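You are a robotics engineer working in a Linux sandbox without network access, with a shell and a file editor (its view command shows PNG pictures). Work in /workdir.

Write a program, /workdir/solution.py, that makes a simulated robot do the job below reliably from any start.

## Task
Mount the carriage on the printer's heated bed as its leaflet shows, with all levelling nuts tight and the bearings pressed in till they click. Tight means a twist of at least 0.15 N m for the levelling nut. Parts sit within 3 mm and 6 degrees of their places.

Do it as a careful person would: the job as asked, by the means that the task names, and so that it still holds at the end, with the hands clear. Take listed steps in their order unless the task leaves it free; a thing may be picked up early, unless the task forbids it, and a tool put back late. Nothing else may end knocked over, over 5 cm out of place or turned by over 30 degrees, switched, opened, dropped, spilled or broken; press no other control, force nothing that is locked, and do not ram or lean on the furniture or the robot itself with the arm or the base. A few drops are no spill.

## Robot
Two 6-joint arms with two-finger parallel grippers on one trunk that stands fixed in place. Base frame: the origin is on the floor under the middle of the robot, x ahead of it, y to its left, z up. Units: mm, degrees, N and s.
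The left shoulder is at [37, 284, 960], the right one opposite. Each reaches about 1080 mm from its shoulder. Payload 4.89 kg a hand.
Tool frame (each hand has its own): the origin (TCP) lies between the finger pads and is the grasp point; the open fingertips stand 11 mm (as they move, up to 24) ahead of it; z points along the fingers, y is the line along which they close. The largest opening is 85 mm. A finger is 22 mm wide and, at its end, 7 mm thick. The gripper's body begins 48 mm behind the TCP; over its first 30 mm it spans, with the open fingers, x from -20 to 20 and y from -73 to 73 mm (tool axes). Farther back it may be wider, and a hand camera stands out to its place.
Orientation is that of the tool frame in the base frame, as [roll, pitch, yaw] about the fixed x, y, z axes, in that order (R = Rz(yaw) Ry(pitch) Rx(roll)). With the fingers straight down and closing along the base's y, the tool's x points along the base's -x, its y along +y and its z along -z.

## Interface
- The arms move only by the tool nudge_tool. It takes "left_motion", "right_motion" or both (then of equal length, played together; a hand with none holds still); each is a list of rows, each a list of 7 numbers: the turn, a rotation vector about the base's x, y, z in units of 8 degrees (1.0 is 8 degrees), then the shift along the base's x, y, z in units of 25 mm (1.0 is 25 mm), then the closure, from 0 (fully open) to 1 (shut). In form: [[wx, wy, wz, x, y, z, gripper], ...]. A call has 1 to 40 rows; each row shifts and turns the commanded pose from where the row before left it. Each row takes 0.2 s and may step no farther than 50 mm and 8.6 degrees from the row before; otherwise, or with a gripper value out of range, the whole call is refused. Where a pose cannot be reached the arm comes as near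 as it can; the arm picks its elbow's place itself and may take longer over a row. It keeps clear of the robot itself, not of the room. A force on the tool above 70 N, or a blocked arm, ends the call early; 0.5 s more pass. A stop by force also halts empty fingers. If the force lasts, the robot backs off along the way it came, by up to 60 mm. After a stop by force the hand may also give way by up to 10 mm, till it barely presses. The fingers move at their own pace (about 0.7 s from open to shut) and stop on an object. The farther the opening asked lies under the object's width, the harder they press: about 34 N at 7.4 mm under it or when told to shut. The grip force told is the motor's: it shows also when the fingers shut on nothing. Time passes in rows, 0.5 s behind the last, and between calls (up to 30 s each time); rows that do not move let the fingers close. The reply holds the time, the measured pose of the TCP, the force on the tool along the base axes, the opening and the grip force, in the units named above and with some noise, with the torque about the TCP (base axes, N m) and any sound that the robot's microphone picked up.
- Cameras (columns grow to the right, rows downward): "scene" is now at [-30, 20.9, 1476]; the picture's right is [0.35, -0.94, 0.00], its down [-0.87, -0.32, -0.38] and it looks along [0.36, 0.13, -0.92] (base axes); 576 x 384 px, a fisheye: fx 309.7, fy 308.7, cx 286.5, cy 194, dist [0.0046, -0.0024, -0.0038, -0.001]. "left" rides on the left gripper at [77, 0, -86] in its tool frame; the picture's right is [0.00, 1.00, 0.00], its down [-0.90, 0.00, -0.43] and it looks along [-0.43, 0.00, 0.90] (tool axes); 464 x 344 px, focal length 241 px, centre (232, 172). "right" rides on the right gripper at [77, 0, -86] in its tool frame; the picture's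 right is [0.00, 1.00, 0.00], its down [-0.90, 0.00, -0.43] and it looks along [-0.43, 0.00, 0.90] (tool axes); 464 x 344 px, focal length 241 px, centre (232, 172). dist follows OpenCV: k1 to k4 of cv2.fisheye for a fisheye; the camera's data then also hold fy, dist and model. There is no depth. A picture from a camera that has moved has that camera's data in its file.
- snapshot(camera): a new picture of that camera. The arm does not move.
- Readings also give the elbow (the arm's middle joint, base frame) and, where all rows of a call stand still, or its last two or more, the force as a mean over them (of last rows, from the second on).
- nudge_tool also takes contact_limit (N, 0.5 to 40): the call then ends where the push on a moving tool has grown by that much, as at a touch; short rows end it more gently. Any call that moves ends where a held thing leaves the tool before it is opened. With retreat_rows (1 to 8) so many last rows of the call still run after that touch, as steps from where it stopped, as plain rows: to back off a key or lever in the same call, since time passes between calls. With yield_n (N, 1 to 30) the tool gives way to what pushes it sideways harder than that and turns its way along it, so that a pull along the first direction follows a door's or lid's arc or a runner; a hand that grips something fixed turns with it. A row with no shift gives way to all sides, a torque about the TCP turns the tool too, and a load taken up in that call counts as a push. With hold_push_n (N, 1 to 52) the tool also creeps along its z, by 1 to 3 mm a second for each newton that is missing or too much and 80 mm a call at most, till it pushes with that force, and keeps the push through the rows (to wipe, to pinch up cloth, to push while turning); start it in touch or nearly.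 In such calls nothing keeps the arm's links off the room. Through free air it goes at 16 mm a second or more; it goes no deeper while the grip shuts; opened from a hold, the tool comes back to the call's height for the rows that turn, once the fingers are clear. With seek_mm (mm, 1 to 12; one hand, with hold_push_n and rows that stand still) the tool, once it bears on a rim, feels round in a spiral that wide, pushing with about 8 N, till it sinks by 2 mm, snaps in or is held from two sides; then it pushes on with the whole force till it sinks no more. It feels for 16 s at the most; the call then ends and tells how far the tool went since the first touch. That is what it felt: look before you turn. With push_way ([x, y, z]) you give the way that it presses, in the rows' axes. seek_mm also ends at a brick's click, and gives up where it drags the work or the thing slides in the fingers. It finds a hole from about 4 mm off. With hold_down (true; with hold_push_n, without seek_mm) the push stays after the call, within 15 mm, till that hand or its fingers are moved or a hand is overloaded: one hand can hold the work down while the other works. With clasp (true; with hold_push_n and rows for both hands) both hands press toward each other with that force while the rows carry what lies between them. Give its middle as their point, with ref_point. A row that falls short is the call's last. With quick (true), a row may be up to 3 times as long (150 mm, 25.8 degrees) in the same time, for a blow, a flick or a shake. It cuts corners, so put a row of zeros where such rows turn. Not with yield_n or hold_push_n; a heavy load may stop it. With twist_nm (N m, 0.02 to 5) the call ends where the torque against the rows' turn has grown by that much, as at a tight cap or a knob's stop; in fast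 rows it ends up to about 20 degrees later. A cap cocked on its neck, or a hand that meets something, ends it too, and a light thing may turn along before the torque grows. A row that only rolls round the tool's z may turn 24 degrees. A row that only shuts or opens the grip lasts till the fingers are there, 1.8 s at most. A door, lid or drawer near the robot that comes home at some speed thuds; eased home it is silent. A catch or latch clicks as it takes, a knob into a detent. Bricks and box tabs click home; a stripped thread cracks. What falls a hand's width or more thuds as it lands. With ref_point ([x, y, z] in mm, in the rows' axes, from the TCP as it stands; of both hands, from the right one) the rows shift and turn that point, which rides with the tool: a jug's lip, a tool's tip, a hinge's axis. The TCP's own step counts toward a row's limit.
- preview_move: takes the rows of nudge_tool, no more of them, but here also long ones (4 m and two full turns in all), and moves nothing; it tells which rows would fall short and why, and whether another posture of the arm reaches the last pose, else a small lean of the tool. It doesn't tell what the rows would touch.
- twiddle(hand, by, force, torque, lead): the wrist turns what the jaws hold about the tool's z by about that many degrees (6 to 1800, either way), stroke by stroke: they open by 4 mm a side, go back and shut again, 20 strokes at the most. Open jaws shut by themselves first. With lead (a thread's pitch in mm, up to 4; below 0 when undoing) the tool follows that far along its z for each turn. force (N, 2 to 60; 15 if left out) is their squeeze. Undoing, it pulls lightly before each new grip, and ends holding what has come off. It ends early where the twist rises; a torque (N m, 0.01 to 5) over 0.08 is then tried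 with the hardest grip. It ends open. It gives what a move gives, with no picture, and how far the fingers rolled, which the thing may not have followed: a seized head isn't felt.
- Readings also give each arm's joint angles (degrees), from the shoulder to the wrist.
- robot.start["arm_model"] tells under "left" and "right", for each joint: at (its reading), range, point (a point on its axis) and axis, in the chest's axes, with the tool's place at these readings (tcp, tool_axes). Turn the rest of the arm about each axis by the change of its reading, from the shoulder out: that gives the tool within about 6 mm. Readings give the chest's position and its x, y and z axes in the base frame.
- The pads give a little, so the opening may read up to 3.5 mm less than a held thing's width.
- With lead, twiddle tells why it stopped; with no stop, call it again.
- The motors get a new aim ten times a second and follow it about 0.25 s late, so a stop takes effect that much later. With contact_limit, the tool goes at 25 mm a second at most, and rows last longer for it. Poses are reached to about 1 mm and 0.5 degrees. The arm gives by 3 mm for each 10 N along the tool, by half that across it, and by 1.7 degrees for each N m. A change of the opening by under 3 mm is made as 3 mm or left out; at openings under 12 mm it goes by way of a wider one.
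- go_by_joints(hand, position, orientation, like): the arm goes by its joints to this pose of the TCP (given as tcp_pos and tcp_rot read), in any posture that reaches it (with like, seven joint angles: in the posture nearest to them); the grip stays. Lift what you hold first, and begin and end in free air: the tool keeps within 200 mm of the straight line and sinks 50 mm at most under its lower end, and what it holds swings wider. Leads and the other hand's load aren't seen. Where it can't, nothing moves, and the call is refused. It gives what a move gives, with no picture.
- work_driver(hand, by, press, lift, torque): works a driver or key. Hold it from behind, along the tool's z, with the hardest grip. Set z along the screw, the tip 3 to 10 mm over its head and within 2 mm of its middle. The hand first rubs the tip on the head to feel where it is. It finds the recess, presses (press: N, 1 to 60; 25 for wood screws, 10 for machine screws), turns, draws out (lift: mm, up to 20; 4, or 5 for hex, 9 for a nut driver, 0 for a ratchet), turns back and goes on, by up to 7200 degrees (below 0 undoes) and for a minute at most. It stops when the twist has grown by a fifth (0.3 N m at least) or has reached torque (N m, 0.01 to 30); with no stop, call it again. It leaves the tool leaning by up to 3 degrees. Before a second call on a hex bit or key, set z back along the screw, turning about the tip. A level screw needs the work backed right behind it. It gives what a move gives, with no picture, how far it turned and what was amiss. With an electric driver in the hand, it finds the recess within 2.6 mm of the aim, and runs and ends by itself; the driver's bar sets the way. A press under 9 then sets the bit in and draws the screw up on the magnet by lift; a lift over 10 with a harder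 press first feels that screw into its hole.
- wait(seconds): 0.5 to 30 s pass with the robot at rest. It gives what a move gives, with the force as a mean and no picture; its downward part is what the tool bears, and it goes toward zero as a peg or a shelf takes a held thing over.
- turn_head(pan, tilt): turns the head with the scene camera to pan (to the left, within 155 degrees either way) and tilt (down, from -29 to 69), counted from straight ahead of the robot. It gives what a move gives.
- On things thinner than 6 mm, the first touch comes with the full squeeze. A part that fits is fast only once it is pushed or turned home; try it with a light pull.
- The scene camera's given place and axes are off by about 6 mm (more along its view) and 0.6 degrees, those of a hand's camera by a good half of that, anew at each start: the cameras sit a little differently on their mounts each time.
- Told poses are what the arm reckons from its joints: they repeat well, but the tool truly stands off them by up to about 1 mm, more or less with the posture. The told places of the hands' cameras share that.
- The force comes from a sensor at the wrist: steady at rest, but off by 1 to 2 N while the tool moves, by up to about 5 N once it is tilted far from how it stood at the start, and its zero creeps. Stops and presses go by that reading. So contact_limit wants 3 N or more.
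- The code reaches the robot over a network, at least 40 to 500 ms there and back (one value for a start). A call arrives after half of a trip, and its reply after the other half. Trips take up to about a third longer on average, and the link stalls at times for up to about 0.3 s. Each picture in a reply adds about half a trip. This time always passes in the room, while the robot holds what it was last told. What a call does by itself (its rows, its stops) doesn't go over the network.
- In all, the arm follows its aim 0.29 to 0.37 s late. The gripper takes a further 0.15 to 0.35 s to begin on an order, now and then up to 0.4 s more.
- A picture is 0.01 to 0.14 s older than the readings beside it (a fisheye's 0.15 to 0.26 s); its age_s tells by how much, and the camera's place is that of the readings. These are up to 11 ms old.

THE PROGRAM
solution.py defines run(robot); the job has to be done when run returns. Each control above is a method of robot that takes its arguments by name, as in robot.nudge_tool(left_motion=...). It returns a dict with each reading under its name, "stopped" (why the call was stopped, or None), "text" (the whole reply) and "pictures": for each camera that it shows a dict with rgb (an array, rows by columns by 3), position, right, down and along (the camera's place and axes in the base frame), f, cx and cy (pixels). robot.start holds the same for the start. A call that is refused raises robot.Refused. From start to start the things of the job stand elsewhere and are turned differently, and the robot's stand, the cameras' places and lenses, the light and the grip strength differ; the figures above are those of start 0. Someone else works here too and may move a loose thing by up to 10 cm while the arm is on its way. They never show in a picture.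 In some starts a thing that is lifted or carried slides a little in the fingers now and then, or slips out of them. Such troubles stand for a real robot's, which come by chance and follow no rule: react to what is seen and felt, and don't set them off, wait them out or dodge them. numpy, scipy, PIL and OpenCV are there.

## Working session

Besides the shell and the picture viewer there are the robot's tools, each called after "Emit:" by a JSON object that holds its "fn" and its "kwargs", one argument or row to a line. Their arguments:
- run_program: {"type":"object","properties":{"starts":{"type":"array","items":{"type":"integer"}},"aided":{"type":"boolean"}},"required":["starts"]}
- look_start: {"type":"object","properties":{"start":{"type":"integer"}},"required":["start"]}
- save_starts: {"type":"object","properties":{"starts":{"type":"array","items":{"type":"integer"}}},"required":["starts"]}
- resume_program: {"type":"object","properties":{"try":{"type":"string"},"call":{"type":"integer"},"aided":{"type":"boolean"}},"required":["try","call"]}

Start 0 reads:
time: 0.0
left_tcp_pos: [668.1, 181.8, 988.8]
left_tcp_rot: [180.0, 0.0, -180.0]
left_force: [0.0, 0.0, 0.0]
left_wrist_torque: [0.0, 0.0, 0.0]
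left_grip_width: 85.1
left_finger_force: 0.2
left_joint angles: [9.5, 23.0, 0.0, 84.9, 107.8, 90.0, 9.6]
left_elbow: [222.9, 386.1, 1350.9]
right_tcp_pos: [562.4, -254.6, 1049.7]
right_tcp_rot: [-179.9, 0.0, 179.9]
right_force: [0.0, 0.0, 0.0]
right_wrist_torque: [0.0, 0.0, 0.0]
right_grip_width: 85.1
right_finger_force: 0.1
right_joint angles: [3.6, 4.2, 0.0, 99.5, 103.6, 90.1, 3.7]
right_elbow: [90.1, -411.2, 1384.1]
chest position: [-0.0, -0.1, 959.9]
chest axes: [[1.0, 0.0, 0.0], [0.0, 1.0, 0.0], [0.0, 0.0, 1.0]]
head pan, tilt: [20.4, 67.5]
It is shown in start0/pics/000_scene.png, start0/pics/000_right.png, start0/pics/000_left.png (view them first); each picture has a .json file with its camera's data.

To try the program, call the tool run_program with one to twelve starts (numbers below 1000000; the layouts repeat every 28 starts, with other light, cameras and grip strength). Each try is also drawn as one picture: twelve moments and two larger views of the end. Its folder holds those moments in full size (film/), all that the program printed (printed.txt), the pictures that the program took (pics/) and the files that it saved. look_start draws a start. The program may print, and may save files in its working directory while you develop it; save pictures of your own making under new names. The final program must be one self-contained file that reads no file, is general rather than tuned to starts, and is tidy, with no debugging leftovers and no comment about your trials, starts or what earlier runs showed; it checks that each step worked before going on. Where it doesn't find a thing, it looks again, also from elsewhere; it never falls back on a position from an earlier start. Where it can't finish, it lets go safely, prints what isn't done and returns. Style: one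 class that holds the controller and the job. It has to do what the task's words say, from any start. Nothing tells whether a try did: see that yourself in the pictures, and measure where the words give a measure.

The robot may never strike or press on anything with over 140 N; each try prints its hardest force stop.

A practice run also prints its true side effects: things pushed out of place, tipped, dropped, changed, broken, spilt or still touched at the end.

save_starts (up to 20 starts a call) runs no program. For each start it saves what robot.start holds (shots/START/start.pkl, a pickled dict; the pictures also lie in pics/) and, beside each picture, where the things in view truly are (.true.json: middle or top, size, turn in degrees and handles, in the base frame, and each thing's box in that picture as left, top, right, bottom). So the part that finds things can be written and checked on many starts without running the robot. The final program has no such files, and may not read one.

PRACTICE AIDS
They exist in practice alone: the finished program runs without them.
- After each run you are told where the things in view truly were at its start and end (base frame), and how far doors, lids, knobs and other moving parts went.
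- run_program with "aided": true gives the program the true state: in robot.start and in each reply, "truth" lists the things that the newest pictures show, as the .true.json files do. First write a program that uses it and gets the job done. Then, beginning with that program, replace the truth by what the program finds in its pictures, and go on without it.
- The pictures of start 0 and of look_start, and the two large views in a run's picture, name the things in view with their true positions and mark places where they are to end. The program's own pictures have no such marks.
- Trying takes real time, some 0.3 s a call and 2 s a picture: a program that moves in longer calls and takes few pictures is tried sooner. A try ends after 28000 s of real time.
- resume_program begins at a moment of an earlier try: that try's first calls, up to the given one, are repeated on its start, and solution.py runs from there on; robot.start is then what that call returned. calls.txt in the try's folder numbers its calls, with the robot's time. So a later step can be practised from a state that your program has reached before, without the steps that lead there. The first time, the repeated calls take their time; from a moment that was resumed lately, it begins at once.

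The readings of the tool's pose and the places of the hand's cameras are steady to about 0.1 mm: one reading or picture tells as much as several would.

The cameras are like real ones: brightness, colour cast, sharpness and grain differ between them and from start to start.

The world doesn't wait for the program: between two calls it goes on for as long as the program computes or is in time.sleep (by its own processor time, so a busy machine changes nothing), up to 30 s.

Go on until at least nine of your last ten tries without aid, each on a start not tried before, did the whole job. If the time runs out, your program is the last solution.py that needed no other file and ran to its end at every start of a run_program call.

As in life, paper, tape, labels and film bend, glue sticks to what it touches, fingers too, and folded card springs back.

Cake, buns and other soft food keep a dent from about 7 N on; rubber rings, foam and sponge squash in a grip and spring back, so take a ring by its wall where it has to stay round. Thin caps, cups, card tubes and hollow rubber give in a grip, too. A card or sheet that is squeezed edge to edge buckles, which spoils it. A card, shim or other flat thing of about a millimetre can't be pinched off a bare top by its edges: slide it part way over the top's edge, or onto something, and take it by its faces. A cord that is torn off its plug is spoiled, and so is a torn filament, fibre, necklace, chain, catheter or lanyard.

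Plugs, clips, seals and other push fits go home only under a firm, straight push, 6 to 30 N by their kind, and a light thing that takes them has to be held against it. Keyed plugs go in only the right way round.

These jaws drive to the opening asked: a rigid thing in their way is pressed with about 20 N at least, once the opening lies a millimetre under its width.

```bash
cd /workdir; ls -laR . | head -50; cat start0/pics/*.json; nproc; free -g; python3 -c "import numpy, scipy, cv2, PIL; print(numpy.__version__, scipy.__version__, cv2.__version__, PIL.__version__)"; python3 --version
```

```text
.:
total 16
drwxr-xr-x  4 agent agent 4096 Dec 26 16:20 .
drwxr-xr-x 22 root  root  4096 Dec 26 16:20 ..
drwxr-xr-x  2 agent agent 4096 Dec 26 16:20 pics
drwxr-xr-x  3 agent agent 4096 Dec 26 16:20 start0

./pics:
total 8
drwxr-xr-x 2 agent agent 4096 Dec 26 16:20 .
drwxr-xr-x 4 agent agent 4096 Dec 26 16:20 ..

./start0:
total 12
drwxr-xr-x 3 agent agent 4096 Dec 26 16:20 .
drwxr-xr-x 4 agent agent 4096 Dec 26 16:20 ..
drwxr-xr-x 2 agent agent 4096 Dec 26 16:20 pics

./start0/pics:
total 808
drwxr-xr-x 2 agent agent   4096 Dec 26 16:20 .
drwxr-xr-x 3 agent agent   4096 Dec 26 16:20 ..
-rw-r--r-- 1 agent agent    194 Jan  1  1970 000_left.json
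-rw-r--r-- 1 agent agent 219861 Jan  1  1970 000_left.png
-rw-r--r-- 1 agent agent    195 Jan  1  1970 000_right.json
-rw-r--r-- 1 agent agent 233865 Jan  1  1970 000_right.png
-rw-r--r-- 1 agent agent    270 Jan  1  1970 000_scene.json
-rw-r--r-- 1 agent agent 347626 Jan  1  1970 000_scene.png
{"position": [591.2, 182.4, 1074.7], "right": [-0.0016, 1.0, -0.0002], "down": [0.9027, 0.0015, 0.4303], "along": [0.4303, 0.0006, -0.9027], "f": 240.9, "cx": 232.0, "cy": 172.0, "age_s": 0.024}{"position": [485.4, -254.1, 1135.4], "right": [-0.0003, 1.0, -0.0012], "down": [0.9026, 0.0008, 0.4307], "along": [0.4307, -0.001, -0.9026], "f": 240.9, "cx": 232.0, "cy": 172.0, "age_s": 0.031}{"position": [-30.0, 20.9, 1476.0], "right": [0.3493, -0.937, 0.0], "down": [-0.8658, -0.3227, -0.3825], "along": [0.3584, 0.1336, -0.924], "f": 309.7, "cx": 286.5, "cy": 194.0, "fy": 308.7, "dist": [0.0046, -0.0024, -0.0038, -0.001], "model": "fisheye", "age_s": 0.197}2
               total        used        free      shared  buff/cache   available
Mem:               3           0           3           0           0           3
Swap:              0           0           0
2.3.5 1.16.1 4.12.0 12.3.0
Python 3.13.15
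```

View /workdir/start0/pics/000_scene.png

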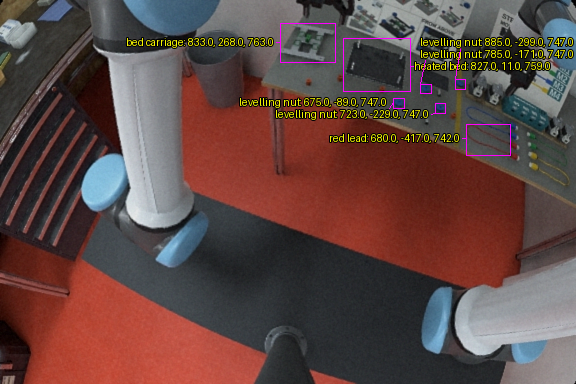

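View /workdir/start0/pics/000_right.png

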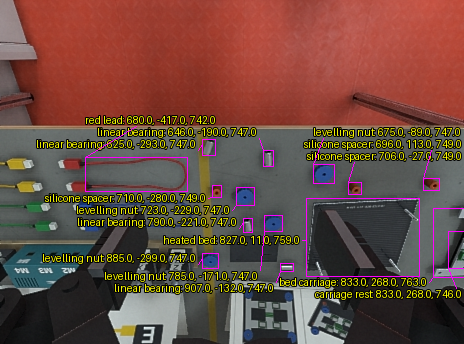

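View /workdir/start0/pics/000_left.png

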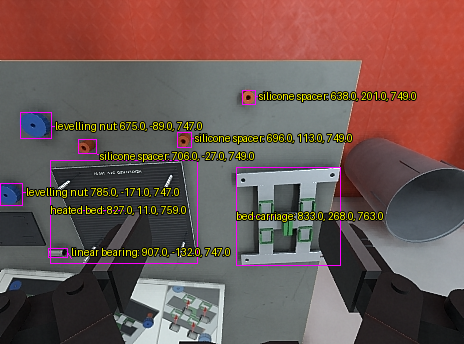

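Emit:
{"fn": "save_starts", "kwargs": {
  "starts": [0,1,2,3,4,5,6,7,8,9,10,11,12,13]
}}

```text
shots/0: start.pkl, pics/000_scene.true.json, pics/000_right.true.json, pics/000_left.true.json
shots/1: start.pkl, pics/000_scene.true.json, pics/000_right.true.json, pics/000_left.true.json
shots/2: start.pkl, pics/000_scene.true.json, pics/000_right.true.json, pics/000_left.true.json
shots/3: start.pkl, pics/000_scene.true.json, pics/000_right.true.json, pics/000_left.true.json
shots/4: start.pkl, pics/000_scene.true.json, pics/000_right.true.json, pics/000_left.true.json
shots/5: start.pkl, pics/000_scene.true.json, pics/000_right.true.json, pics/000_left.true.json
shots/6: start.pkl, pics/000_scene.true.json, pics/000_right.true.json, pics/000_left.true.json
shots/7: start.pkl, pics/000_scene.true.json, pics/000_right.true.json, pics/000_left.true.json
shots/8: start.pkl, pics/000_scene.true.json, pics/000_right.true.json, pics/000_left.true.json
shots/9: start.pkl, pics/000_scene.true.json, pics/000_right.true.json, pics/000_left.true.json
shots/10: start.pkl, pics/000_scene.true.json, pics/000_right.true.json, pics/000_left.true.json
shots/11: start.pkl, pics/000_scene.true.json, pics/000_right.true.json, pics/000_left.true.json
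shots/12: start.pkl, pics/000_scene.true.json, pics/000_right.true.json, pics/000_left.true.json
shots/13: start.pkl, pics/000_scene.true.json, pics/000_right.true.json, pics/000_left.true.json
```

Emit:
{"fn": "look_start", "kwargs": {
  "start": 1
}}

```text
time: 0.0
left_tcp_pos: [541.5, 145.2, 1025.4]
left_tcp_rot: [180.0, 0.0, -180.0]
left_force: [0.0, 0.0, 0.0]
left_wrist_torque: [0.0, 0.0, 0.0]
left_grip_width: 85.2
left_finger_force: 0.1
left_joint angles: [15.7, 8.5, 0.0, 98.3, 106.8, 90.0, 15.7]
left_elbow: [118.1, 396.0, 1380.1]
right_tcp_pos: [495.5, -346.1, 1049.7]
right_tcp_rot: [-180.0, 0.0, 180.0]
right_force: [0.0, 0.0, 0.0]
right_wrist_torque: [0.0, 0.0, 0.0]
right_grip_width: 85.2
right_finger_force: 0.1
right_joint angles: [-8.0, -8.3, 0.0, 111.4, 103.1, 90.0, -8.0]
right_elbow: [1.0, -405.1, 1381.0]
chest position: [0.0, 0.2, 959.9]
chest axes: [[1.0, 0.0, 0.0], [0.0, 1.0, 0.0], [0.0, 0.0, 1.0]]
head pan, tilt: [-5.1, 53.5]
pictures: runs/002_start1/pics/000_scene.png, runs/002_start1/pics/000_right.png, runs/002_start1/pics/000_left.png
```

```bash
cd /workdir; cat shots/0/pics/000_right.true.json; echo; cat shots/0/pics/000_left.true.json; echo; cat shots/0/pics/000_scene.true.json; python3 -c "
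import pickle
d=pickle.load(open('shots/0/start.pkl','rb'))
for k,v in d.items():
    if k=='pictures':
        for c,p in v.items(): print(c,{a:(b.shape if hasattr(b,'shape') else b) for a,b in p.items()})
    else: print(k,v)
"
```

```text
{"time_s": 0.0, "things": [{"name": "heated bed", "centre": [827.0, 11.0, 759.0], "size": [200.0, 180.0, 39.0], "yaw": -87.0, "tilt": 0, "foot_top_z": [740.0, 779.0], "box": [306, 198, 419, 276]}, {"name": "bed carriage", "centre": [833.0, 268.0, 763.0], "size": [182.0, 152.0, 22.0], "yaw": 4.0, "tilt": 0, "foot_top_z": [752.0, 774.0], "box": [433, 208, 464, 277]}, {"name": "silicone spacer", "centre": [706.0, -27.0, 749.0], "size": [16.0, 16.0, 18.0], "yaw": -150.0, "tilt": 0, "foot_top_z": [740.0, 758.0], "box": [348, 182, 361, 194]}, {"name": "silicone spacer", "centre": [638.0, 201.0, 749.0], "size": [16.0, 16.0, 18.0], "yaw": -64.0, "tilt": 0, "foot_top_z": [740.0, 758.0]}, {"name": "silicone spacer", "centre": [696.0, 113.0, 749.0], "size": [16.0, 16.0, 18.0], "yaw": 33.0, "tilt": 0, "foot_top_z": [740.0, 758.0], "box": [423, 178, 439, 190]}, {"name": "silicone spacer", "centre": [710.0, -280.0, 749.0], "size": [16.0, 16.0, 18.0], "yaw": 37.0, "tilt": 0, "foot_top_z": [740.0, 758.0], "box": [212, 185, 221, 197]}, {"name": "levelling nut", "centre": [675.0, -89.0, 747.0], "size": [34.0, 34.0, 14.0], "yaw": 10.0, "tilt": 0, "foot_top_z": [740.0, 754.0], "box": [313, 164, 334, 183]}, {"name": "linear bearing", "centre": [646.0, -190.0, 747.0], "size": [24.0, 15.0, 15.0], "yaw": 7.0, "tilt": 0, "foot_top_z": [740.0, 755.0], "box": [263, 150, 273, 166]}, {"name": "levelling nut", "centre": [723.0, -229.0, 747.0], "size": [34.0, 34.0, 14.0], "yaw": 131.0, "tilt": 0, "foot_top_z": [740.0, 754.0], "box": [236, 187, 254, 205]}, {"name":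 "linear bearing", "centre": [625.0, -293.0, 747.0], "size": [24.0, 15.0, 15.0], "yaw": 160.0, "tilt": 0, "foot_top_z": [740.0, 755.0], "box": [202, 139, 215, 155]}, {"name": "levelling nut", "centre": [785.0, -171.0, 747.0], "size": [34.0, 34.0, 14.0], "yaw": 105.0, "tilt": 0, "foot_top_z": [740.0, 754.0], "box": [264, 215, 282, 231]}, {"name": "linear bearing", "centre": [790.0, -221.0, 747.0], "size": [24.0, 15.0, 15.0], "yaw": 13.0, "tilt": 0, "foot_top_z": [740.0, 755.0], "box": [243, 218, 252, 232]}, {"name": "levelling nut", "centre": [885.0, -299.0, 747.0], "size": [34.0, 34.0, 14.0], "yaw": 125.0, "tilt": 0, "foot_top_z": [740.0, 754.0], "box": [202, 253, 218, 268]}, {"name": "linear bearing", "centre": [907.0, -132.0, 747.0], "size": [24.0, 15.0, 15.0], "yaw": -88.0, "tilt": 0, "foot_top_z": [740.0, 755.0], "box": [280, 263, 293, 271]}, {"name": "carriage rest", "centre": [833.0, 268.0, 746.0], "size": [156.0, 74.0, 12.0], "yaw": 4.0, "tilt": 0, "foot_top_z": [740.0, 752.0], "box": [448, 231, 464, 268]}, {"name": "red lead", "centre": [680.0, -417.0, 742.0], "corners": [[660.0, -342.0, 742.0], [657.0, -511.0, 746.0], [703.0, -511.0, 746.0], [706.0, -349.0, 742.0]], "top_z": 746.0, "box": [85, 157, 187, 191]}]}
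{"time_s": 0.0, "things": [{"name": "heated bed", "centre": [827.0, 11.0, 759.0], "size": [200.0, 180.0, 39.0], "yaw": -87.0, "tilt": 0, "foot_top_z": [740.0, 779.0], "box": [50, 160, 197, 263]}, {"name": "bed carriage", "centre": [833.0, 268.0, 763.0], "size": [182.0, 152.0, 22.0], "yaw": 4.0, "tilt": 0, "foot_top_z": [752.0, 774.0], "box": [236, 167, 340, 265]}, {"name": "silicone spacer", "centre": [706.0, -27.0, 749.0], "size": [16.0, 16.0, 18.0], "yaw": -150.0, "tilt": 0, "foot_top_z": [740.0, 758.0], "box": [78, 139, 96, 153]}, {"name": "silicone spacer", "centre": [638.0, 201.0, 749.0], "size": [16.0, 16.0, 18.0], "yaw": -64.0, "tilt": 0, "foot_top_z": [740.0, 758.0], "box": [242, 90, 255, 104]}, {"name": "silicone spacer", "centre": [696.0, 113.0, 749.0], "size": [16.0, 16.0, 18.0], "yaw": 33.0, "tilt": 0, "foot_top_z": [740.0, 758.0], "box": [177, 132, 191, 147]}, {"name": "silicone spacer", "centre": [710.0, -280.0, 749.0], "size": [16.0, 16.0, 18.0], "yaw": 37.0, "tilt": 0, "foot_top_z": [740.0, 758.0]}, {"name": "levelling nut", "centre": [675.0, -89.0, 747.0], "size": [34.0, 34.0, 14.0], "yaw": 10.0, "tilt": 0, "foot_top_z": [740.0, 754.0], "box": [20, 112, 51, 138]}, {"name": "linear bearing", "centre": [646.0, -190.0, 747.0], "size": [24.0, 15.0, 15.0], "yaw": 7.0, "tilt": 0, "foot_top_z": [740.0, 755.0]}, {"name": "levelling nut", "centre": [723.0, -229.0, 747.0], "size": [34.0, 34.0, 14.0], "yaw": 131.0, "tilt": 0, "foot_top_z": [740.0, 754.0]}, {"name": "linear bearing", "centre": [625.0, -293.0, 747.0], "size": [24.0, 15.0, 15.0], "yaw": 160.0, "tilt": 0, "foot_top_z": [740.0, 755.0]}, {"name": "levelling nut", "centre": [785.0, -171.0, 747.0], "size": [34.0, 34.0, 14.0], "yaw": 105.0, "tilt": 0, "foot_top_z": [740.0, 754.0], "box": [0, 183, 22, 205]},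 {"name": "linear bearing", "centre": [790.0, -221.0, 747.0], "size": [24.0, 15.0, 15.0], "yaw": 13.0, "tilt": 0, "foot_top_z": [740.0, 755.0]}, {"name": "levelling nut", "centre": [885.0, -299.0, 747.0], "size": [34.0, 34.0, 14.0], "yaw": 125.0, "tilt": 0, "foot_top_z": [740.0, 754.0]}, {"name": "linear bearing", "centre": [907.0, -132.0, 747.0], "size": [24.0, 15.0, 15.0], "yaw": -88.0, "tilt": 0, "foot_top_z": [740.0, 755.0], "box": [48, 248, 67, 257]}, {"name": "carriage rest", "centre": [833.0, 268.0, 746.0], "size": [156.0, 74.0, 12.0], "yaw": 4.0, "tilt": 0, "foot_top_z": [740.0, 752.0]}, {"name": "red lead", "centre": [680.0, -417.0, 742.0], "corners": [[660.0, -342.0, 742.0], [657.0, -511.0, 746.0], [703.0, -511.0, 746.0], [706.0, -349.0, 742.0]], "top_z": 746.0}]}
{"time_s": 0.0, "things": [{"name": "heated bed", "centre": [827.0, 11.0, 759.0], "size": [200.0, 180.0, 39.0], "yaw": -87.0, "tilt": 0, "foot_top_z": [740.0, 779.0], "box": [343, 38, 410, 91]}, {"name": "bed carriage", "centre": [833.0, 268.0, 763.0], "size": [182.0, 152.0, 22.0], "yaw": 4.0, "tilt": 0, "foot_top_z": [752.0, 774.0], "box": [280, 23, 335, 62]}, {"name": "silicone spacer", "centre": [706.0, -27.0, 749.0], "size": [16.0, 16.0, 18.0], "yaw": -150.0, "tilt": 0, "foot_top_z": [740.0, 758.0]}, {"name": "silicone spacer", "centre": [638.0, 201.0, 749.0], "size": [16.0, 16.0, 18.0], "yaw": -64.0, "tilt": 0, "foot_top_z": [740.0, 758.0]}, {"name": "silicone spacer", "centre": [696.0, 113.0, 749.0], "size": [16.0, 16.0, 18.0], "yaw": 33.0, "tilt": 0, "foot_top_z": [740.0, 758.0]}, {"name": "silicone spacer", "centre": [710.0, -280.0, 749.0], "size": [16.0, 16.0, 18.0], "yaw": 37.0, "tilt": 0, "foot_top_z": [740.0, 758.0]}, {"name": "levelling nut", "centre": [675.0, -89.0, 747.0], "size": [34.0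, 34.0, 14.0], "yaw": 10.0, "tilt": 0, "foot_top_z": [740.0, 754.0], "box": [393, 98, 404, 108]}, {"name": "linear bearing", "centre": [646.0, -190.0, 747.0], "size": [24.0, 15.0, 15.0], "yaw": 7.0, "tilt": 0, "foot_top_z": [740.0, 755.0]}, {"name": "levelling nut", "centre": [723.0, -229.0, 747.0], "size": [34.0, 34.0, 14.0], "yaw": 131.0, "tilt": 0, "foot_top_z": [740.0, 754.0], "box": [435, 103, 445, 113]}, {"name": "linear bearing", "centre": [625.0, -293.0, 747.0], "size": [24.0, 15.0, 15.0], "yaw": 160.0, "tilt": 0, "foot_top_z": [740.0, 755.0]}, {"name": "levelling nut", "centre": [785.0, -171.0, 747.0], "size": [34.0, 34.0, 14.0], "yaw": 105.0, "tilt": 0, "foot_top_z": [740.0, 754.0], "box": [420, 84, 431, 93]}, {"name": "linear bearing", "centre": [790.0, -221.0, 747.0], "size": [24.0, 15.0, 15.0], "yaw": 13.0, "tilt": 0, "foot_top_z": [740.0, 755.0]}, {"name": "levelling nut", "centre": [885.0, -299.0, 747.0], "size": [34.0, 34.0, 14.0], "yaw": 125.0, "tilt": 0, "foot_top_z": [740.0, 754.0], "box": [455, 79, 465, 89]}, {"name": "linear bearing", "centre": [907.0, -132.0, 747.0], "size": [24.0, 15.0, 15.0], "yaw": -88.0, "tilt": 0, "foot_top_z": [740.0, 755.0]}, {"name": "carriage rest", "centre": [833.0, 268.0, 746.0], "size": [156.0, 74.0, 12.0], "yaw": 4.0, "tilt": 0, "foot_top_z": [740.0, 752.0]}, {"name": "red lead", "centre": [680.0, -417.0, 742.0], "corners": [[660.0, -342.0, 742.0], [657.0, -511.0, 746.0], [703.0, -511.0, 746.0], [706.0, -349.0, 742.0]], "top_z": 746.0, "box": [466, 124, 510, 155]}]}stopped None
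text time: 0.0
left_tcp_pos: [668.1, 181.8, 988.8]
left_tcp_rot: [180.0, 0.0, -180.0]
left_force: [0.0, 0.0, 0.0]
left_wrist_torque: [0.0, 0.0, 0.0]
left_grip_width: 85.1
left_finger_force: 0.2
left_joint angles: [9.5, 23.0, 0.0, 84.9, 107.8, 90.0, 9.6]
left_elbow: [222.9, 386.1, 1350.9]
right_tcp_pos: [562.4, -254.6, 1049.7]
right_tcp_rot: [-179.9, 0.0, 179.9]
right_force: [0.0, 0.0, 0.0]
right_wrist_torque: [0.0, 0.0, 0.0]
right_grip_width: 85.1
right_finger_force: 0.1
right_joint angles: [3.6, 4.2, 0.0, 99.5, 103.6, 90.1, 3.7]
right_elbow: [90.1, -411.2, 1384.1]
chest position: [-0.0, -0.1, 959.9]
chest axes: [[1.0, 0.0, 0.0], [0.0, 1.0, 0.0], [0.0, 0.0, 1.0]]
head pan, tilt: [20.4, 67.5]
time 0.0
left_tcp_pos [668.1, 181.8, 988.8]
left_tcp_rot [180.0, 0.0, -180.0]
left_force [0.0, 0.0, 0.0]
left_wrist_torque [0.0, 0.0, 0.0]
left_grip_width 85.1
left_finger_force 0.2
left_joint angles [9.5, 23.0, 0.0, 84.9, 107.8, 90.0, 9.6]
left_elbow [222.9, 386.1, 1350.9]
right_tcp_pos [562.4, -254.6, 1049.7]
right_tcp_rot [-179.9, 0.0, 179.9]
right_force [0.0, 0.0, 0.0]
right_wrist_torque [0.0, 0.0, 0.0]
right_grip_width 85.1
right_finger_force 0.1
right_joint angles [3.6, 4.2, 0.0, 99.5, 103.6, 90.1, 3.7]
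right_elbow [90.1, -411.2, 1384.1]
chest position [-0.0, -0.1, 959.9]
chest axes [[1.0, 0.0, 0.0], [0.0, 1.0, 0.0], [0.0, 0.0, 1.0]]
head pan, tilt [20.4, 67.5]
scene {'position': (3,), 'right': (3,), 'down': (3,), 'along': (3,), 'f': 309.7, 'cx': 286.5, 'cy': 194.0, 'fy': 308.7, 'dist': (4,), 'model': 'fisheye', 'age_s': 0.197, 'rgb': (384, 576, 3)}
right {'position': (3,), 'right': (3,), 'down': (3,), 'along': (3,), 'f': 240.9, 'cx': 232.0, 'cy': 172.0, 'age_s': 0.031, 'rgb': (344, 464, 3)}
left {'position': (3,), 'right': (3,), 'down': (3,), 'along': (3,), 'f': 240.9, 'cx': 232.0, 'cy': 172.0, 'age_s': 0.024, 'rgb': (344, 464, 3)}
arm_model {'left': {'at': [9.54, 22.99, 0.0, 84.87, 107.84, 89.99, 9.56], 'range': [[-170.0, 170.0], [-95.0, 112.0], [0.0, 0.0], [2.0, 164.0], [-66.0, 273.0], [-170.0, 170.0], [-175.0, 175.0]], 'point': [[60.0, 420.0, 0.0], [37.1, 283.9, 0.0], [37.1, 283.9, 0.0], [222.6, 385.6, 391.2], [590.5, 323.7, 271.0], [569.4, 198.5, 271.0], [668.0, 181.9, 170.9]], 'axis': [[0.0, 0.0, -1.0], [0.1658, 0.9862, 0.0], [0.0, 0.0, 0.0], [0.1658, 0.9862, 0.0], [-0.1658, -0.9862, 0.0], [0.9862, -0.1658, -0.0005], [0.0006, 0.0001, 1.0]], 'slides': [False, False, False, False, False, False, False], 'tcp': [667.9, 181.9, 28.9], 'tool_axes': [[-1.0, -0.0003, 0.0006], [-0.0003, 1.0, -0.0001], [-0.0006, -0.0001, -1.0]]}, 'right': {'at': [3.59, 4.16, 0.0, 99.48, 103.65, 90.07, 3.66], 'range': [[-170.0, 170.0], [-95.0, 112.0], [0.0, 0.0], [2.0, 164.0], [-66.0, 273.0], [-170.0, 170.0], [-175.0, 175.0]], 'point': [[60.0, -420.0, 0.0], [51.4, -282.3, 0.0], [51.4, -282.3, 0.0], [90.4, -411.1, 423.9], [470.6, -387.2, 331.4], [462.6, -260.5, 331.4], [562.4, -254.3, 231.4]], 'axis': [[0.0, 0.0, 1.0], [-0.0626, 0.998, 0.0], [0.0, 0.0, 0.0], [-0.0626, 0.998, 0.0], [0.0626, -0.998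, 0.0], [-0.998, -0.0626, 0.0], [0.0001, -0.0012, -1.0]], 'slides': [False, False, False, False, False, False, False], 'tcp': [562.4, -254.5, 89.3], 'tool_axes': [[-1.0, 0.0012, -0.0001], [0.0012, 1.0, -0.0012], [0.0001, -0.0012, -1.0]]}}
```

View /workdir/runs/002_start1/pics/000_scene.png

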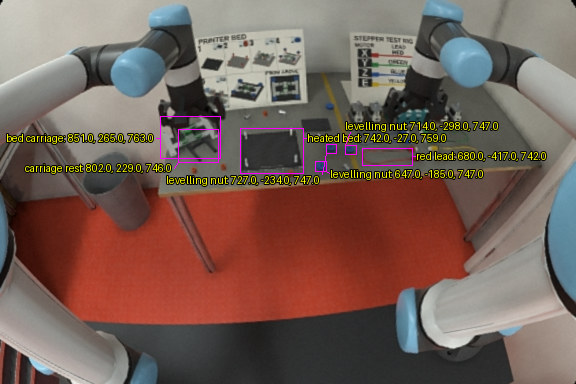

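Emit:
{"fn": "save_starts", "kwargs": {
  "starts": [14,15,16,17,18,19,20,21,22,23,24,25,26,27]
}}

```text
shots/14: start.pkl, pics/000_scene.true.json, pics/000_right.true.json, pics/000_left.true.json
shots/15: start.pkl, pics/000_scene.true.json, pics/000_right.true.json, pics/000_left.true.json
shots/16: start.pkl, pics/000_scene.true.json, pics/000_right.true.json, pics/000_left.true.json
shots/17: start.pkl, pics/000_scene.true.json, pics/000_right.true.json, pics/000_left.true.json
shots/18: start.pkl, pics/000_scene.true.json, pics/000_right.true.json, pics/000_left.true.json
shots/19: start.pkl, pics/000_scene.true.json, pics/000_right.true.json, pics/000_left.true.json
shots/20: start.pkl, pics/000_scene.true.json, pics/000_right.true.json, pics/000_left.true.json
shots/21: start.pkl, pics/000_scene.true.json, pics/000_right.true.json, pics/000_left.true.json
shots/22: start.pkl, pics/000_scene.true.json, pics/000_right.true.json, pics/000_left.true.json
shots/23: start.pkl, pics/000_scene.true.json, pics/000_right.true.json, pics/000_left.true.json
shots/24: start.pkl, pics/000_scene.true.json, pics/000_right.true.json, pics/000_left.true.json
shots/25: start.pkl, pics/000_scene.true.json, pics/000_right.true.json, pics/000_left.true.json
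shots/26: start.pkl, pics/000_scene.true.json, pics/000_right.true.json, pics/000_left.true.json
shots/27: start.pkl, pics/000_scene.true.json, pics/000_right.true.json, pics/000_left.true.json
```

```bash
cd /workdir; cat > summ.py <<'E'
import json,pickle,numpy as np
for s in range(28):
    d=pickle.load(open(f'shots/{s}/start.pkl','rb'))
    t=json.load(open(f'shots/{s}/pics/000_scene.true.json'))['things']
    print(s,'L',d['left_tcp_pos'],'R',d['right_tcp_pos'],d['head pan, tilt'])
    by={}
    for x in t: by.setdefault(x['name'],[]).append(x)
    for n,xs in by.items():
        if n in('heated bed','bed carriage','carriage rest'):
            print('   ',n,[(x['centre'],x['size'],x['yaw']) for x in xs])
        else:
            print('   ',n,[tuple(int(v) for v in x['centre']) for x in xs], xs[0].get('size'))
E
python3 summ.py | head -150
```

```text
0 L [668.1, 181.8, 988.8] R [562.4, -254.6, 1049.7] [20.4, 67.5]
    heated bed [([827.0, 11.0, 759.0], [200.0, 180.0, 39.0], -87.0)]
    bed carriage [([833.0, 268.0, 763.0], [182.0, 152.0, 22.0], 4.0)]
    silicone spacer [(706, -27, 749), (638, 201, 749), (696, 113, 749), (710, -280, 749)] [16.0, 16.0, 18.0]
    levelling nut [(675, -89, 747), (723, -229, 747), (785, -171, 747), (885, -299, 747)] [34.0, 34.0, 14.0]
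    linear bearing [(646, -190, 747), (625, -293, 747), (790, -221, 747), (907, -132, 747)] [24.0, 15.0, 15.0]
    carriage rest [([833.0, 268.0, 746.0], [156.0, 74.0, 12.0], 4.0)]
    red lead [(680, -417, 742)] None
1 L [541.5, 145.2, 1025.4] R [495.5, -346.1, 1049.7] [-5.1, 53.5]
    heated bed [([742.0, -27.0, 759.0], [200.0, 180.0, 39.0], -90.0)]
    bed carriage [([851.0, 265.0, 763.0], [182.0, 152.0, 22.0], -65.0)]
    silicone spacer [(939, -22, 749), (674, 227, 749), (624, -85, 749), (676, 129, 749)] [16.0, 16.0, 18.0]
    levelling nut [(647, -185, 747), (714, -298, 747), (727, -234, 747), (962, -279, 747)] [34.0, 34.0, 14.0]
    linear bearing [(788, -210, 747), (632, -268, 747), (942, -89, 747), (929, 45, 747)] [24.0, 15.0, 15.0]
    red lead [(680, -417, 742)] None
    carriage rest [([802.0, 229.0, 746.0], [156.0, 74.0, 12.0], 35.0)]
2 L [552.5, 89.9, 1051.8] R [644.9, -463.2, 1007.9] [1.7, 42.8]
    heated bed [([832.0, -26.0, 759.0], [200.0, 180.0, 39.0], 91.0)]
    bed carriage [([815.0, 216.0, 763.0], [182.0, 152.0, 22.0], -6.0)]
    silicone spacer [(713, 14, 749), (639, 60, 749), (710, -111, 749), (657, 200, 749)] [16.0, 16.0, 18.0]
    levelling nut [(720, -207, 747), (653, -216, 747), (965, -336, 747), (662, -156, 747)] [34.0, 34.0, 14.0]
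    linear bearing [(736, -329, 747), (720, -288, 747), (641, -11, 747), (788, -226, 747)] [24.0, 15.0, 15.0]
    red lead [(680, -467, 742)] None
    red plug [(657, -582, 746)] [16.0, 13.0, 45.0]
3 L [553.6, 85.0, 1009.7] R [596.2, -302.5, 1004.6] [17.8, 41.9]
    heated bed [([825.0, -23.0, 759.0], [200.0, 180.0, 39.0], -90.0)]
    bed carriage [([756.0, 254.0, 763.0], [182.0, 152.0, 22.0], 12.0)]
    silicone spacer [(737, 117, 749), (690, 68, 749), (637, 44, 749), (676, -178, 749)] [16.0, 16.0, 18.0]
    levelling nut [(765, -269, 747), (645, -303, 747), (669, -93, 747), (722, -192, 747)] [34.0, 34.0, 14.0]
    linear bearing [(974, -220, 747), (804, -321, 747), (778, -190, 747), (695, -260, 747)] [24.0, 15.0, 15.0]
    red lead [(680, -417, 742)] None
    blue lead [(770, -417, 742)] None
4 L [668.7, 313.0, 1050.5] R [579.6, -209.0, 1069.3] [27.1, 42.6]
    heated bed [([864.0, 65.0, 759.0], [200.0, 180.0, 39.0], -87.0)]
    bed carriage [([822.0, 314.0, 763.0], [182.0, 152.0, 22.0], 3.0)]
    silicone spacer [(738, 78, 749), (615, 294, 749), (700, 292, 749), (664, 365, 749)] [16.0, 16.0, 18.0]
    levelling nut [(755, -102, 747), (970, -135, 747), (662, -249, 747), (682, 46, 747)] [34.0, 34.0, 14.0]
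    linear bearing [(760, -217, 747), (726, -16, 747), (956, -76, 747), (702, -156, 747)] [24.0, 15.0, 15.0]
    carriage rest [([822.0, 314.0, 746.0], [156.0, 74.0, 12.0], 3.0)]
    red lead [(680, -367, 742)] None
5 L [641.2, 245.9, 988.8] R [580.7, -264.3, 990.6] [13.0, 49.6]
    heated bed [([711.0, 16.0, 759.0], [200.0, 180.0, 39.0], -54.0)]
    bed carriage [([521.0, 183.0, 763.0], [182.0, 152.0, 22.0], 47.0)]
    silicone spacer [(660, -153, 749), (557, -33, 749), (500, -12, 749)] [16.0, 16.0, 18.0]
    levelling nut [(747, -192, 747), (823, -288, 747), (708, -247, 747), (594, -119, 747)] [34.0, 34.0, 14.0]
    linear bearing [(811, -168, 747), (1023, -118, 747)] [24.0, 15.0, 15.0]
    printer bed leaflet [(882, 246, 873)] [420.0, 193.0, 265.0]
    bearing rack [(894, -103, 743)] [104.0, 72.0, 6.0]
    red lead [(917, -380, 742)] None
6 L [568.3, 229.2, 1049.4] R [589.1, -392.9, 975.0] [-7.7, 44.1]
    heated bed [([805.0, -44.0, 759.0], [200.0, 180.0, 39.0], -89.0)]
    bed carriage [([926.0, 169.0, 763.0], [182.0, 152.0, 22.0], -12.0)]
    silicone spacer [(682, 71, 749), (759, 144, 749), (762, 88, 749), (638, -29, 749)] [16.0, 16.0, 18.0]
    levelling nut [(934, -182, 747), (964, -354, 747), (728, -309, 747), (623, -116, 747)] [34.0, 34.0, 14.0]
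    linear bearing [(959, 37, 747), (694, -222, 747), (940, -284, 747), (638, -347, 747)] [24.0, 15.0, 15.0]
    red lead [(680, -467, 742)] None
    blue lead [(770, -467, 742)] None
7 L [541.6, 145.0, 1082.1] R [493.8, -265.1, 1063.9] [6.7, 44.7]
    heated bed [([796.0, -1.0, 759.0], [200.0, 180.0, 39.0], -91.0)]
    bed carriage [([865.0, 259.0, 763.0], [182.0, 152.0, 22.0], 16.0)]
    silicone spacer [(656, 71, 749), (945, 122, 749), (670, -77, 749), (638, -175, 749)] [16.0, 16.0, 18.0]
    levelling nut [(778, -203, 747), (708, -162, 747), (762, -272, 747), (660, -267, 747)] [34.0, 34.0, 14.0]
    linear bearing [(930, -202, 747), (785, -150, 747), (640, -16, 747), (955, 18, 747)] [24.0, 15.0, 15.0]
    red lead [(680, -417, 742)] None
    red plug [(657, -532, 746)] [16.0, 13.0, 45.0]
8 L [638.0, 147.2, 1058.8] R [497.2, -380.8, 985.9] [13.0, 34.9]
    heated bed [([640.0, -67.0, 759.0], [200.0, 180.0, 39.0], -45.0)]
    bed carriage [([493.0, 83.0, 763.0], [182.0, 152.0, 22.0], 40.0)]
    silicone spacer [(348, 9, 749), (333, 51, 749), (382, -13, 749), (351, 104, 749)] [16.0, 16.0, 18.0]
    levelling nut [(550, -194, 747), (712, -271, 747), (727, -352, 747), (940, -129, 747)] [34.0, 34.0, 14.0]
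    linear bearing [(767, -1, 747), (623, -235, 747), (649, -290, 747), (494, -116, 747)] [24.0, 15.0, 15.0]
    printer bed leaflet [(793, 183, 873)] [420.0, 193.0, 265.0]
    red lead [(846, -450, 742)] None
9 L [541.2, 145.1, 1007.2] R [597.6, -403.3, 1045.5] [-23.8, 39.2]
    heated bed [([812.0, -46.0, 759.0], [200.0, 180.0, 39.0], -90.0)]
    bed carriage [([786.0, 166.0, 763.0], [182.0, 152.0, 22.0], -90.0)]
    silicone spacer [(665, 80, 749), (941, -23, 749), (642, -194, 749), (676, 186, 749)] [16.0, 16.0, 18.0]
    levelling nut [(649, -92, 747), (758, -271, 747), (665, -268, 747), (969, -249, 747)] [34.0, 34.0, 14.0]
    linear bearing [(931, -344, 747), (736, -186, 747), (735, -333, 747)] [24.0, 15.0, 15.0]
    red lead [(680, -467, 742)] None
    red plug [(657, -582, 746)] [16.0, 13.0, 45.0]
    blue lead [(770, -467, 742)] None
10 L [546.6, 123.6, 991.1] R [504.4, -343.5, 1028.2] [7.8, 53.9]
    heated bed [([804.0, 45.0, 759.0], [200.0, 180.0, 39.0], -93.0)]
    bed carriage [([801.0, 282.0, 763.0], [182.0, 152.0, 22.0], -9.0)]
    silicone spacer [(628, 268, 749), (644, 25, 749), (670, 194, 749), (932, 38, 749)] [16.0, 16.0, 18.0]
    levelling nut [(719, -222, 747), (656, -90, 747), (1003, -130, 747), (943, -266, 747)] [34.0, 34.0, 14.0]
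    linear bearing [(943, 147, 747), (770, -168, 747), (958, -48, 747)] [24.0, 15.0, 15.0]
    red lead [(680, -367, 742)] None
    red plug [(657, -482, 746), (703, -482, 746)] [16.0, 13.0, 45.0]
11 L [553.1, 238.8, 1058.1] R [652.7, -229.0, 1013.1] [-7.2, 57.5]
    heated bed [([804.0, 99.0, 759.0], [200.0, 180.0, 39.0], -88.0)]
    bed carriage [([875.0, 323.0, 763.0], [182.0, 152.0, 22.0], -23.0)]
    silicone spacer [(627, 253, 749), (684, 285, 749), (667, 140, 749), (631, 92, 749)] [16.0, 16.0, 18.0]
    levelling nut [(953, 50, 747), (968, -106, 747), (656, 38, 747), (714, -174, 747)] [34.0, 34.0, 14.0]
    linear bearing [(656, -65, 747), (713, -111, 747), (801, -220, 747), (861, -192, 747)] [24.0, 15.0, 15.0]
    red lead [(680, -317, 742)] None
    blue lead [(770, -317, 742)] None
12 L [599.7, 284.5, 1061.2] R [517.2, -215.5, 1037.9] [1.9, 42.5]
    heated bed [([798.0, 15.0, 759.0], [200.0, 180.0, 39.0], -83.0)]
    bed carriage [([873.0, 236.0, 763.0], [182.0, 152.0, 22.0], -4.0)]
    silicone spacer [(731, 220, 749), (686, 299, 749), (659, 190, 749), (652, 43, 749)] [16.0, 16.0, 18.0]
    levelling nut [(958, 46, 747), (645, -80, 747), (763, -240, 747), (701, -236, 747)] [34.0, 34.0, 14.0]
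    linear bearing [(709, 176, 747), (917, -122, 747), (693, -177, 747), (934, -65, 747)] [24.0, 15.0, 15.0]
    red lead [(680, -417, 742)] None
    carriage rest [([873.0, 236.0, 746.0], [156.0, 74.0, 12.0], -4.0)]
13 L [735.6, 335.0, 976.6] R [550.3, -222.3, 1066.9] [-16.6, 68.6]
    heated bed [([812.0, 23.0, 759.0], [200.0, 180.0, 39.0], 92.0)]
    bed carriage [([785.0, 275.0, 763.0], [182.0, 152.0, 22.0], -176.0)]
    silicone spacer [(741, 163, 749), (629, 236, 749), (642, 20, 749), (682, -198, 749)] [16.0, 16.0, 18.0]
    levelling nut [(674, -38, 747), (764, -229, 747), (637, 177, 747), (666, -100, 747)] [34.0, 34.0, 14.0]
    linear bearing [(777, -157, 747), (700, -268, 747), (695, -158, 747), (897, -290, 747)] [24.0, 15.0, 15.0]
    carriage rest [([853.0, 255.0, 746.0], [156.0, 74.0, 12.0], -3.0)]
    red lead [(680, -417, 742)] None
14 L [537.9, 157.2, 1043.6] R [617.3, -279.9, 1079.1] [-5.5, 54.7]
    heated bed [([711.0, 3.0, 759.0], [200.0, 180.0, 39.0], -45.0)]
    bed carriage [([583.0, 236.0, 763.0], [182.0, 152.0, 22.0], 45.0)]
    silicone spacer [(607, -71, 749), (460, 101, 749), (699, 186, 749), (430, 80, 749)] [16.0, 16.0, 18.0]
    levelling nut [(803, -180, 747), (1037, -40, 747), (644, -123, 747), (871, -259, 747)] [34.0, 34.0, 14.0]
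    linear bearing [(757, -221, 747), (795, 115, 747), (952, -56, 747), (756, -155, 747)] [24.0, 15.0, 15.0]
    printer bed leaflet [(872, 239, 873)] [420.0, 193.0, 265.0]
15 L [537.5, 280.3, 1025.5] R [626.2, -200.2, 1067.0] [-16.9, 51.8]
    heated bed [([837.0, 61.0, 759.0], [200.0, 180.0, 39.0], -91.0)]
    bed carriage [([860.0, 277.0, 763.0], [182.0, 152.0, 22.0], -3.0)]
    silicone spacer [(688, 182, 749), (707, 243, 749), (675, 145, 749), (844, -88, 749)] [16.0, 16.0, 18.0]
    levelling nut [(759, -127, 747), (730, -248, 747), (736, -191, 747), (800, -251, 747)] [34.0, 34.0, 14.0]
    linear bearing [(990, -87, 747), (717, -41, 747), (691, 54, 747)] [24.0, 15.0, 15.0]
    red lead [(730, -367, 742)] None
    blue lead [(820, -367, 742)] None
    carriage rest [([860.0, 277.0, 746.0], [156.0, 74.0, 12.0], -3.0)]
16 L [528.8, 185.0, 1057.0] R [591.2, -371.3, 981.4] [2.3, 42.3]
    heated bed [([890.0, 66.0, 759.0], [200.0, 180.0, 39.0], 8.0)]
    bed carriage [([912.0, 268.0, 763.0], [182.0, 152.0, 22.0], 4.0)]
    silicone spacer [(687, 138, 749), (684, 60, 749), (734, 62, 749), (697, 18, 749)] [16.0, 16.0, 18.0]
    levelling nut [(680, -251, 747), (784, -101, 747), (719, -147, 747), (1003, -181, 747)] [34.0, 34.0, 14.0]
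    linear bearing [(722, -48, 747), (751, -252, 747), (824, -187, 747), (997, -63, 747)] [24.0, 15.0, 15.0]
    red lead [(730, -367, 742)] None
    red plug [(707, -482, 746)] [16.0, 13.0, 45.0]
17 L [588.2, 295.5, 1066.9] R [624.3, -219.0, 1049.8] [28.0, 59.5]
    heated bed [([805.0, 50.0, 759.0], [200.0, 180.0, 39.0], -90.0)]
    bed carriage [([863.0, 323.0, 763.0], [182.0, 152.0, 22.0], -79.0)]
    silicone spacer [(669, 178, 749), (682, 108, 749), (649, 360, 749), (651, 277, 749)] [16.0, 16.0, 18.0]
    levelling nut [(671, -20, 747), (648, -87, 747), (762, -225, 747), (725, -140, 747)] [34.0, 34.0, 14.0]
    linear bearing [(962, -23, 747), (792, -93, 747), (980, -174, 747), (676, -237, 747)] [24.0, 15.0, 15.0]
    red lead [(680, -367, 742)] None
    blue lead [(770, -367, 742)] None
18 L [544.3, 134.0, 1075.3] R [668.6, -393.8, 998.3] [-21.4, 43.4]
    heated bed [([873.0, -56.0, 759.0], [200.0, 180.0, 39.0], -175.0)]
    bed carriage [([858.0, 181.0, 763.0], [182.0, 152.0, 22.0], 13.0)]
    silicone spacer [(711, 164, 749), (705, 260, 749), (692, 48, 749), (704, 90, 749)] [16.0, 16.0, 18.0]Exception ignored on flushing sys.stdout:
BrokenPipeError: [Errno 32] Broken pipe
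```

```bash
cd /workdir; python3 summ.py | tail -n +150 | grep -v "lead\|plug"; cat > sheet.py <<'E'
import pickle,numpy as np,cv2,sys
def sheet(ims,cols,out):
    h=max(i.shape[0] for i in ims); w=max(i.shape[1] for i in ims)
    rows=(len(ims)+cols-1)//cols
    S=np.zeros((rows*h,cols*w,3),np.uint8)
    for k,i in enumerate(ims):
        S[(k//cols)*h:(k//cols)*h+i.shape[0],(k%cols)*w:(k%cols)*w+i.shape[1]]=i
    cv2.imwrite(out,S[...,::-1])
if __name__=='__main__':
    ims=[]
    for s in [2,5,8,9,13,14,16,18,20]:
        d=pickle.load(open(f'shots/{s}/start.pkl','rb'))
        im=d['pictures']['scene']['rgb'].copy()
        cv2.putText(im,str(s),(5,20),0,0.7,(255,255,0),2)
        ims.append(im)
    sheet(ims,3,'v.png')
E
python3 sheet.py
```

```text
    silicone spacer [(711, 164, 749), (705, 260, 749), (692, 48, 749), (704, 90, 749)] [16.0, 16.0, 18.0]
    levelling nut [(701, -98, 747), (742, -234, 747), (679, -236, 747), (770, -345, 747)] [34.0, 34.0, 14.0]
    linear bearing [(826, -326, 747), (1000, -193, 747), (721, -174, 747), (835, -212, 747)] [24.0, 15.0, 15.0]
19 L [673.9, 235.7, 986.0] R [630.4, -351.2, 1043.4] [-17.9, 53.3]
    heated bed [([767.0, -17.0, 759.0], [200.0, 180.0, 39.0], -90.0)]
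    bed carriage [([814.0, 223.0, 763.0], [182.0, 152.0, 22.0], 122.0)]
    silicone spacer [(617, -96, 749), (641, 256, 749), (614, 316, 749), (652, 157, 749)] [16.0, 16.0, 18.0]
    levelling nut [(896, 22, 747), (634, 30, 747), (759, -263, 747), (679, -254, 747)] [34.0, 34.0, 14.0]
    linear bearing [(639, -143, 747), (962, -228, 747), (894, -81, 747), (698, -208, 747)] [24.0, 15.0, 15.0]
    carriage rest [([784.0, 237.0, 746.0], [156.0, 74.0, 12.0], -33.0)]
20 L [550.7, 107.2, 1072.0] R [544.8, -386.2, 1081.1] [9.7, 45.6]
    heated bed [([855.0, -50.0, 759.0], [200.0, 180.0, 39.0], -90.0)]
    bed carriage [([840.0, 179.0, 763.0], [182.0, 152.0, 22.0], -6.0)]
    silicone spacer [(707, 82, 749), (711, 16, 749), (713, 273, 749), (680, -156, 749)] [16.0, 16.0, 18.0]
    levelling nut [(774, -358, 747), (976, -202, 747), (717, -100, 747), (686, -271, 747)] [34.0, 34.0, 14.0]
    linear bearing [(969, -311, 747), (675, -331, 747), (705, -216, 747), (810, -258, 752)] [24.0, 15.0, 15.0]
21 L [658.7, 220.5, 982.4] R [673.8, -215.8, 979.8] [-18.2, 56.9]
    heated bed [([805.0, 115.0, 759.0], [200.0, 180.0, 39.0], -88.0)]
    bed carriage [([817.0, 327.0, 763.0], [182.0, 152.0, 22.0], -5.0)]
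    silicone spacer [(635, 162, 749), (649, 89, 749), (690, 432, 749), (737, -42, 749)] [16.0, 16.0, 18.0]
    levelling nut [(643, -175, 747), (746, -127, 747), (668, -81, 747), (655, 13, 747)] [34.0, 34.0, 14.0]
    linear bearing [(960, -150, 747), (908, -186, 747), (694, -130, 747)] [24.0, 15.0, 15.0]
22 L [541.3, 144.9, 1068.1] R [570.1, -359.2, 995.8] [-27.9, 27.9]
    heated bed [([790.0, -101.0, 759.0], [200.0, 180.0, 39.0], -94.0)]
    bed carriage [([851.0, 121.0, 763.0], [182.0, 152.0, 22.0], 171.0)]
    silicone spacer [(934, -34, 749), (656, -146, 749), (690, 35, 749), (728, -280, 749)] [16.0, 16.0, 18.0]
    levelling nut [(927, -188, 747), (684, -312, 747), (1020, -296, 747), (653, -246, 747)] [34.0, 34.0, 14.0]
    linear bearing [(731, -390, 747), (636, -100, 747), (783, -306, 747), (784, -251, 747)] [24.0, 15.0, 15.0]
23 L [664.2, 194.5, 985.2] R [551.8, -437.1, 1053.9] [3.7, 50.3]
    heated bed [([721.0, -88.0, 759.0], [200.0, 180.0, 39.0], -126.0)]
    bed carriage [([518.0, 117.0, 763.0], [182.0, 152.0, 22.0], -20.0)]
    silicone spacer [(499, -78, 749), (561, -42, 749), (626, 28, 749)] [16.0, 16.0, 18.0]
    levelling nut [(971, -111, 747), (760, -349, 747), (788, -292, 747), (647, -255, 747)] [34.0, 34.0, 14.0]
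    linear bearing [(872, -39, 747), (698, -291, 747), (815, 46, 747), (771, -233, 747)] [24.0, 15.0, 15.0]
    printer bed leaflet [(864, 185, 873)] [420.0, 193.0, 265.0]
    carriage rest [([540.0, 92.0, 746.0], [156.0, 74.0, 12.0], 69.0)]
24 L [632.8, 336.5, 1075.3] R [631.8, -209.2, 1013.0] [5.7, 44.0]
    heated bed [([805.0, 100.0, 759.0], [200.0, 180.0, 39.0], -90.0)]
    bed carriage [([863.0, 340.0, 763.0], [182.0, 152.0, 22.0], 11.0)]
    silicone spacer [(664, 178, 749), (686, 375, 749), (705, 255, 749), (719, 295, 749)] [16.0, 16.0, 18.0]
    levelling nut [(941, 127, 747), (947, -47, 747), (766, -106, 747), (643, 80, 747)] [34.0, 34.0, 14.0]
    linear bearing [(697, -81, 747), (678, 19, 747), (628, -132, 747), (791, -171, 747)] [24.0, 15.0, 15.0]
25 L [642.4, 177.4, 1023.9] R [639.0, -392.0, 1041.2] [-6.7, 50.5]
    heated bed [([625.0, -68.0, 759.0], [200.0, 180.0, 39.0], -45.0)]
    bed carriage [([467.0, 130.0, 763.0], [182.0, 152.0, 22.0], 48.0)]
    silicone spacer [(545, -228, 749)] [16.0, 16.0, 18.0]
    levelling nut [(806, -290, 747), (633, -281, 747), (945, -133, 747), (830, -31, 747)] [34.0, 34.0, 14.0]
    linear bearing [(725, -269, 747), (900, -221, 747), (740, 39, 747), (761, -442, 747)] [24.0, 15.0, 15.0]
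    printer bed leaflet [(901, 127, 873)] [420.0, 193.0, 265.0]
    bearing rack [(824, -173, 743)] [104.0, 72.0, 6.0]
26 L [599.5, 131.5, 1018.0] R [601.0, -381.6, 1016.6] [14.0, 21.0]
    heated bed [([860.0, -92.0, 759.0], [200.0, 180.0, 39.0], -84.0)]
    bed carriage [([837.0, 176.0, 763.0], [182.0, 152.0, 22.0], 89.0)]
    silicone spacer [(680, 54, 749), (722, 53, 749), (689, -297, 749), (991, -83, 749)] [16.0, 16.0, 18.0]
    levelling nut [(717, -154, 747), (879, -379, 747), (774, -347, 747), (755, -285, 747)] [34.0, 34.0, 14.0]
    linear bearing [(818, -250, 747), (815, -411, 747), (1003, -227, 747), (908, -232, 751)] [24.0, 15.0, 15.0]
27 L [614.7, 279.1, 1070.6] R [519.2, -211.8, 1010.0] [19.4, 27.6]
    heated bed [([804.0, 111.0, 759.0], [200.0, 180.0, 39.0], -92.0)]
    bed carriage [([844.0, 362.0, 763.0], [182.0, 152.0, 22.0], -77.0)]
    silicone spacer [(635, 246, 749), (678, 140, 749), (621, -63, 749), (642, 54, 749)] [16.0, 16.0, 18.0]
    levelling nut [(749, -110, 747), (675, -30, 747), (950, -205, 747), (945, -73, 747)] [34.0, 34.0, 14.0]
    linear bearing [(961, 175, 747), (745, -49, 747), (773, -213, 747), (676, -170, 747)] [24.0, 15.0, 15.0]
```

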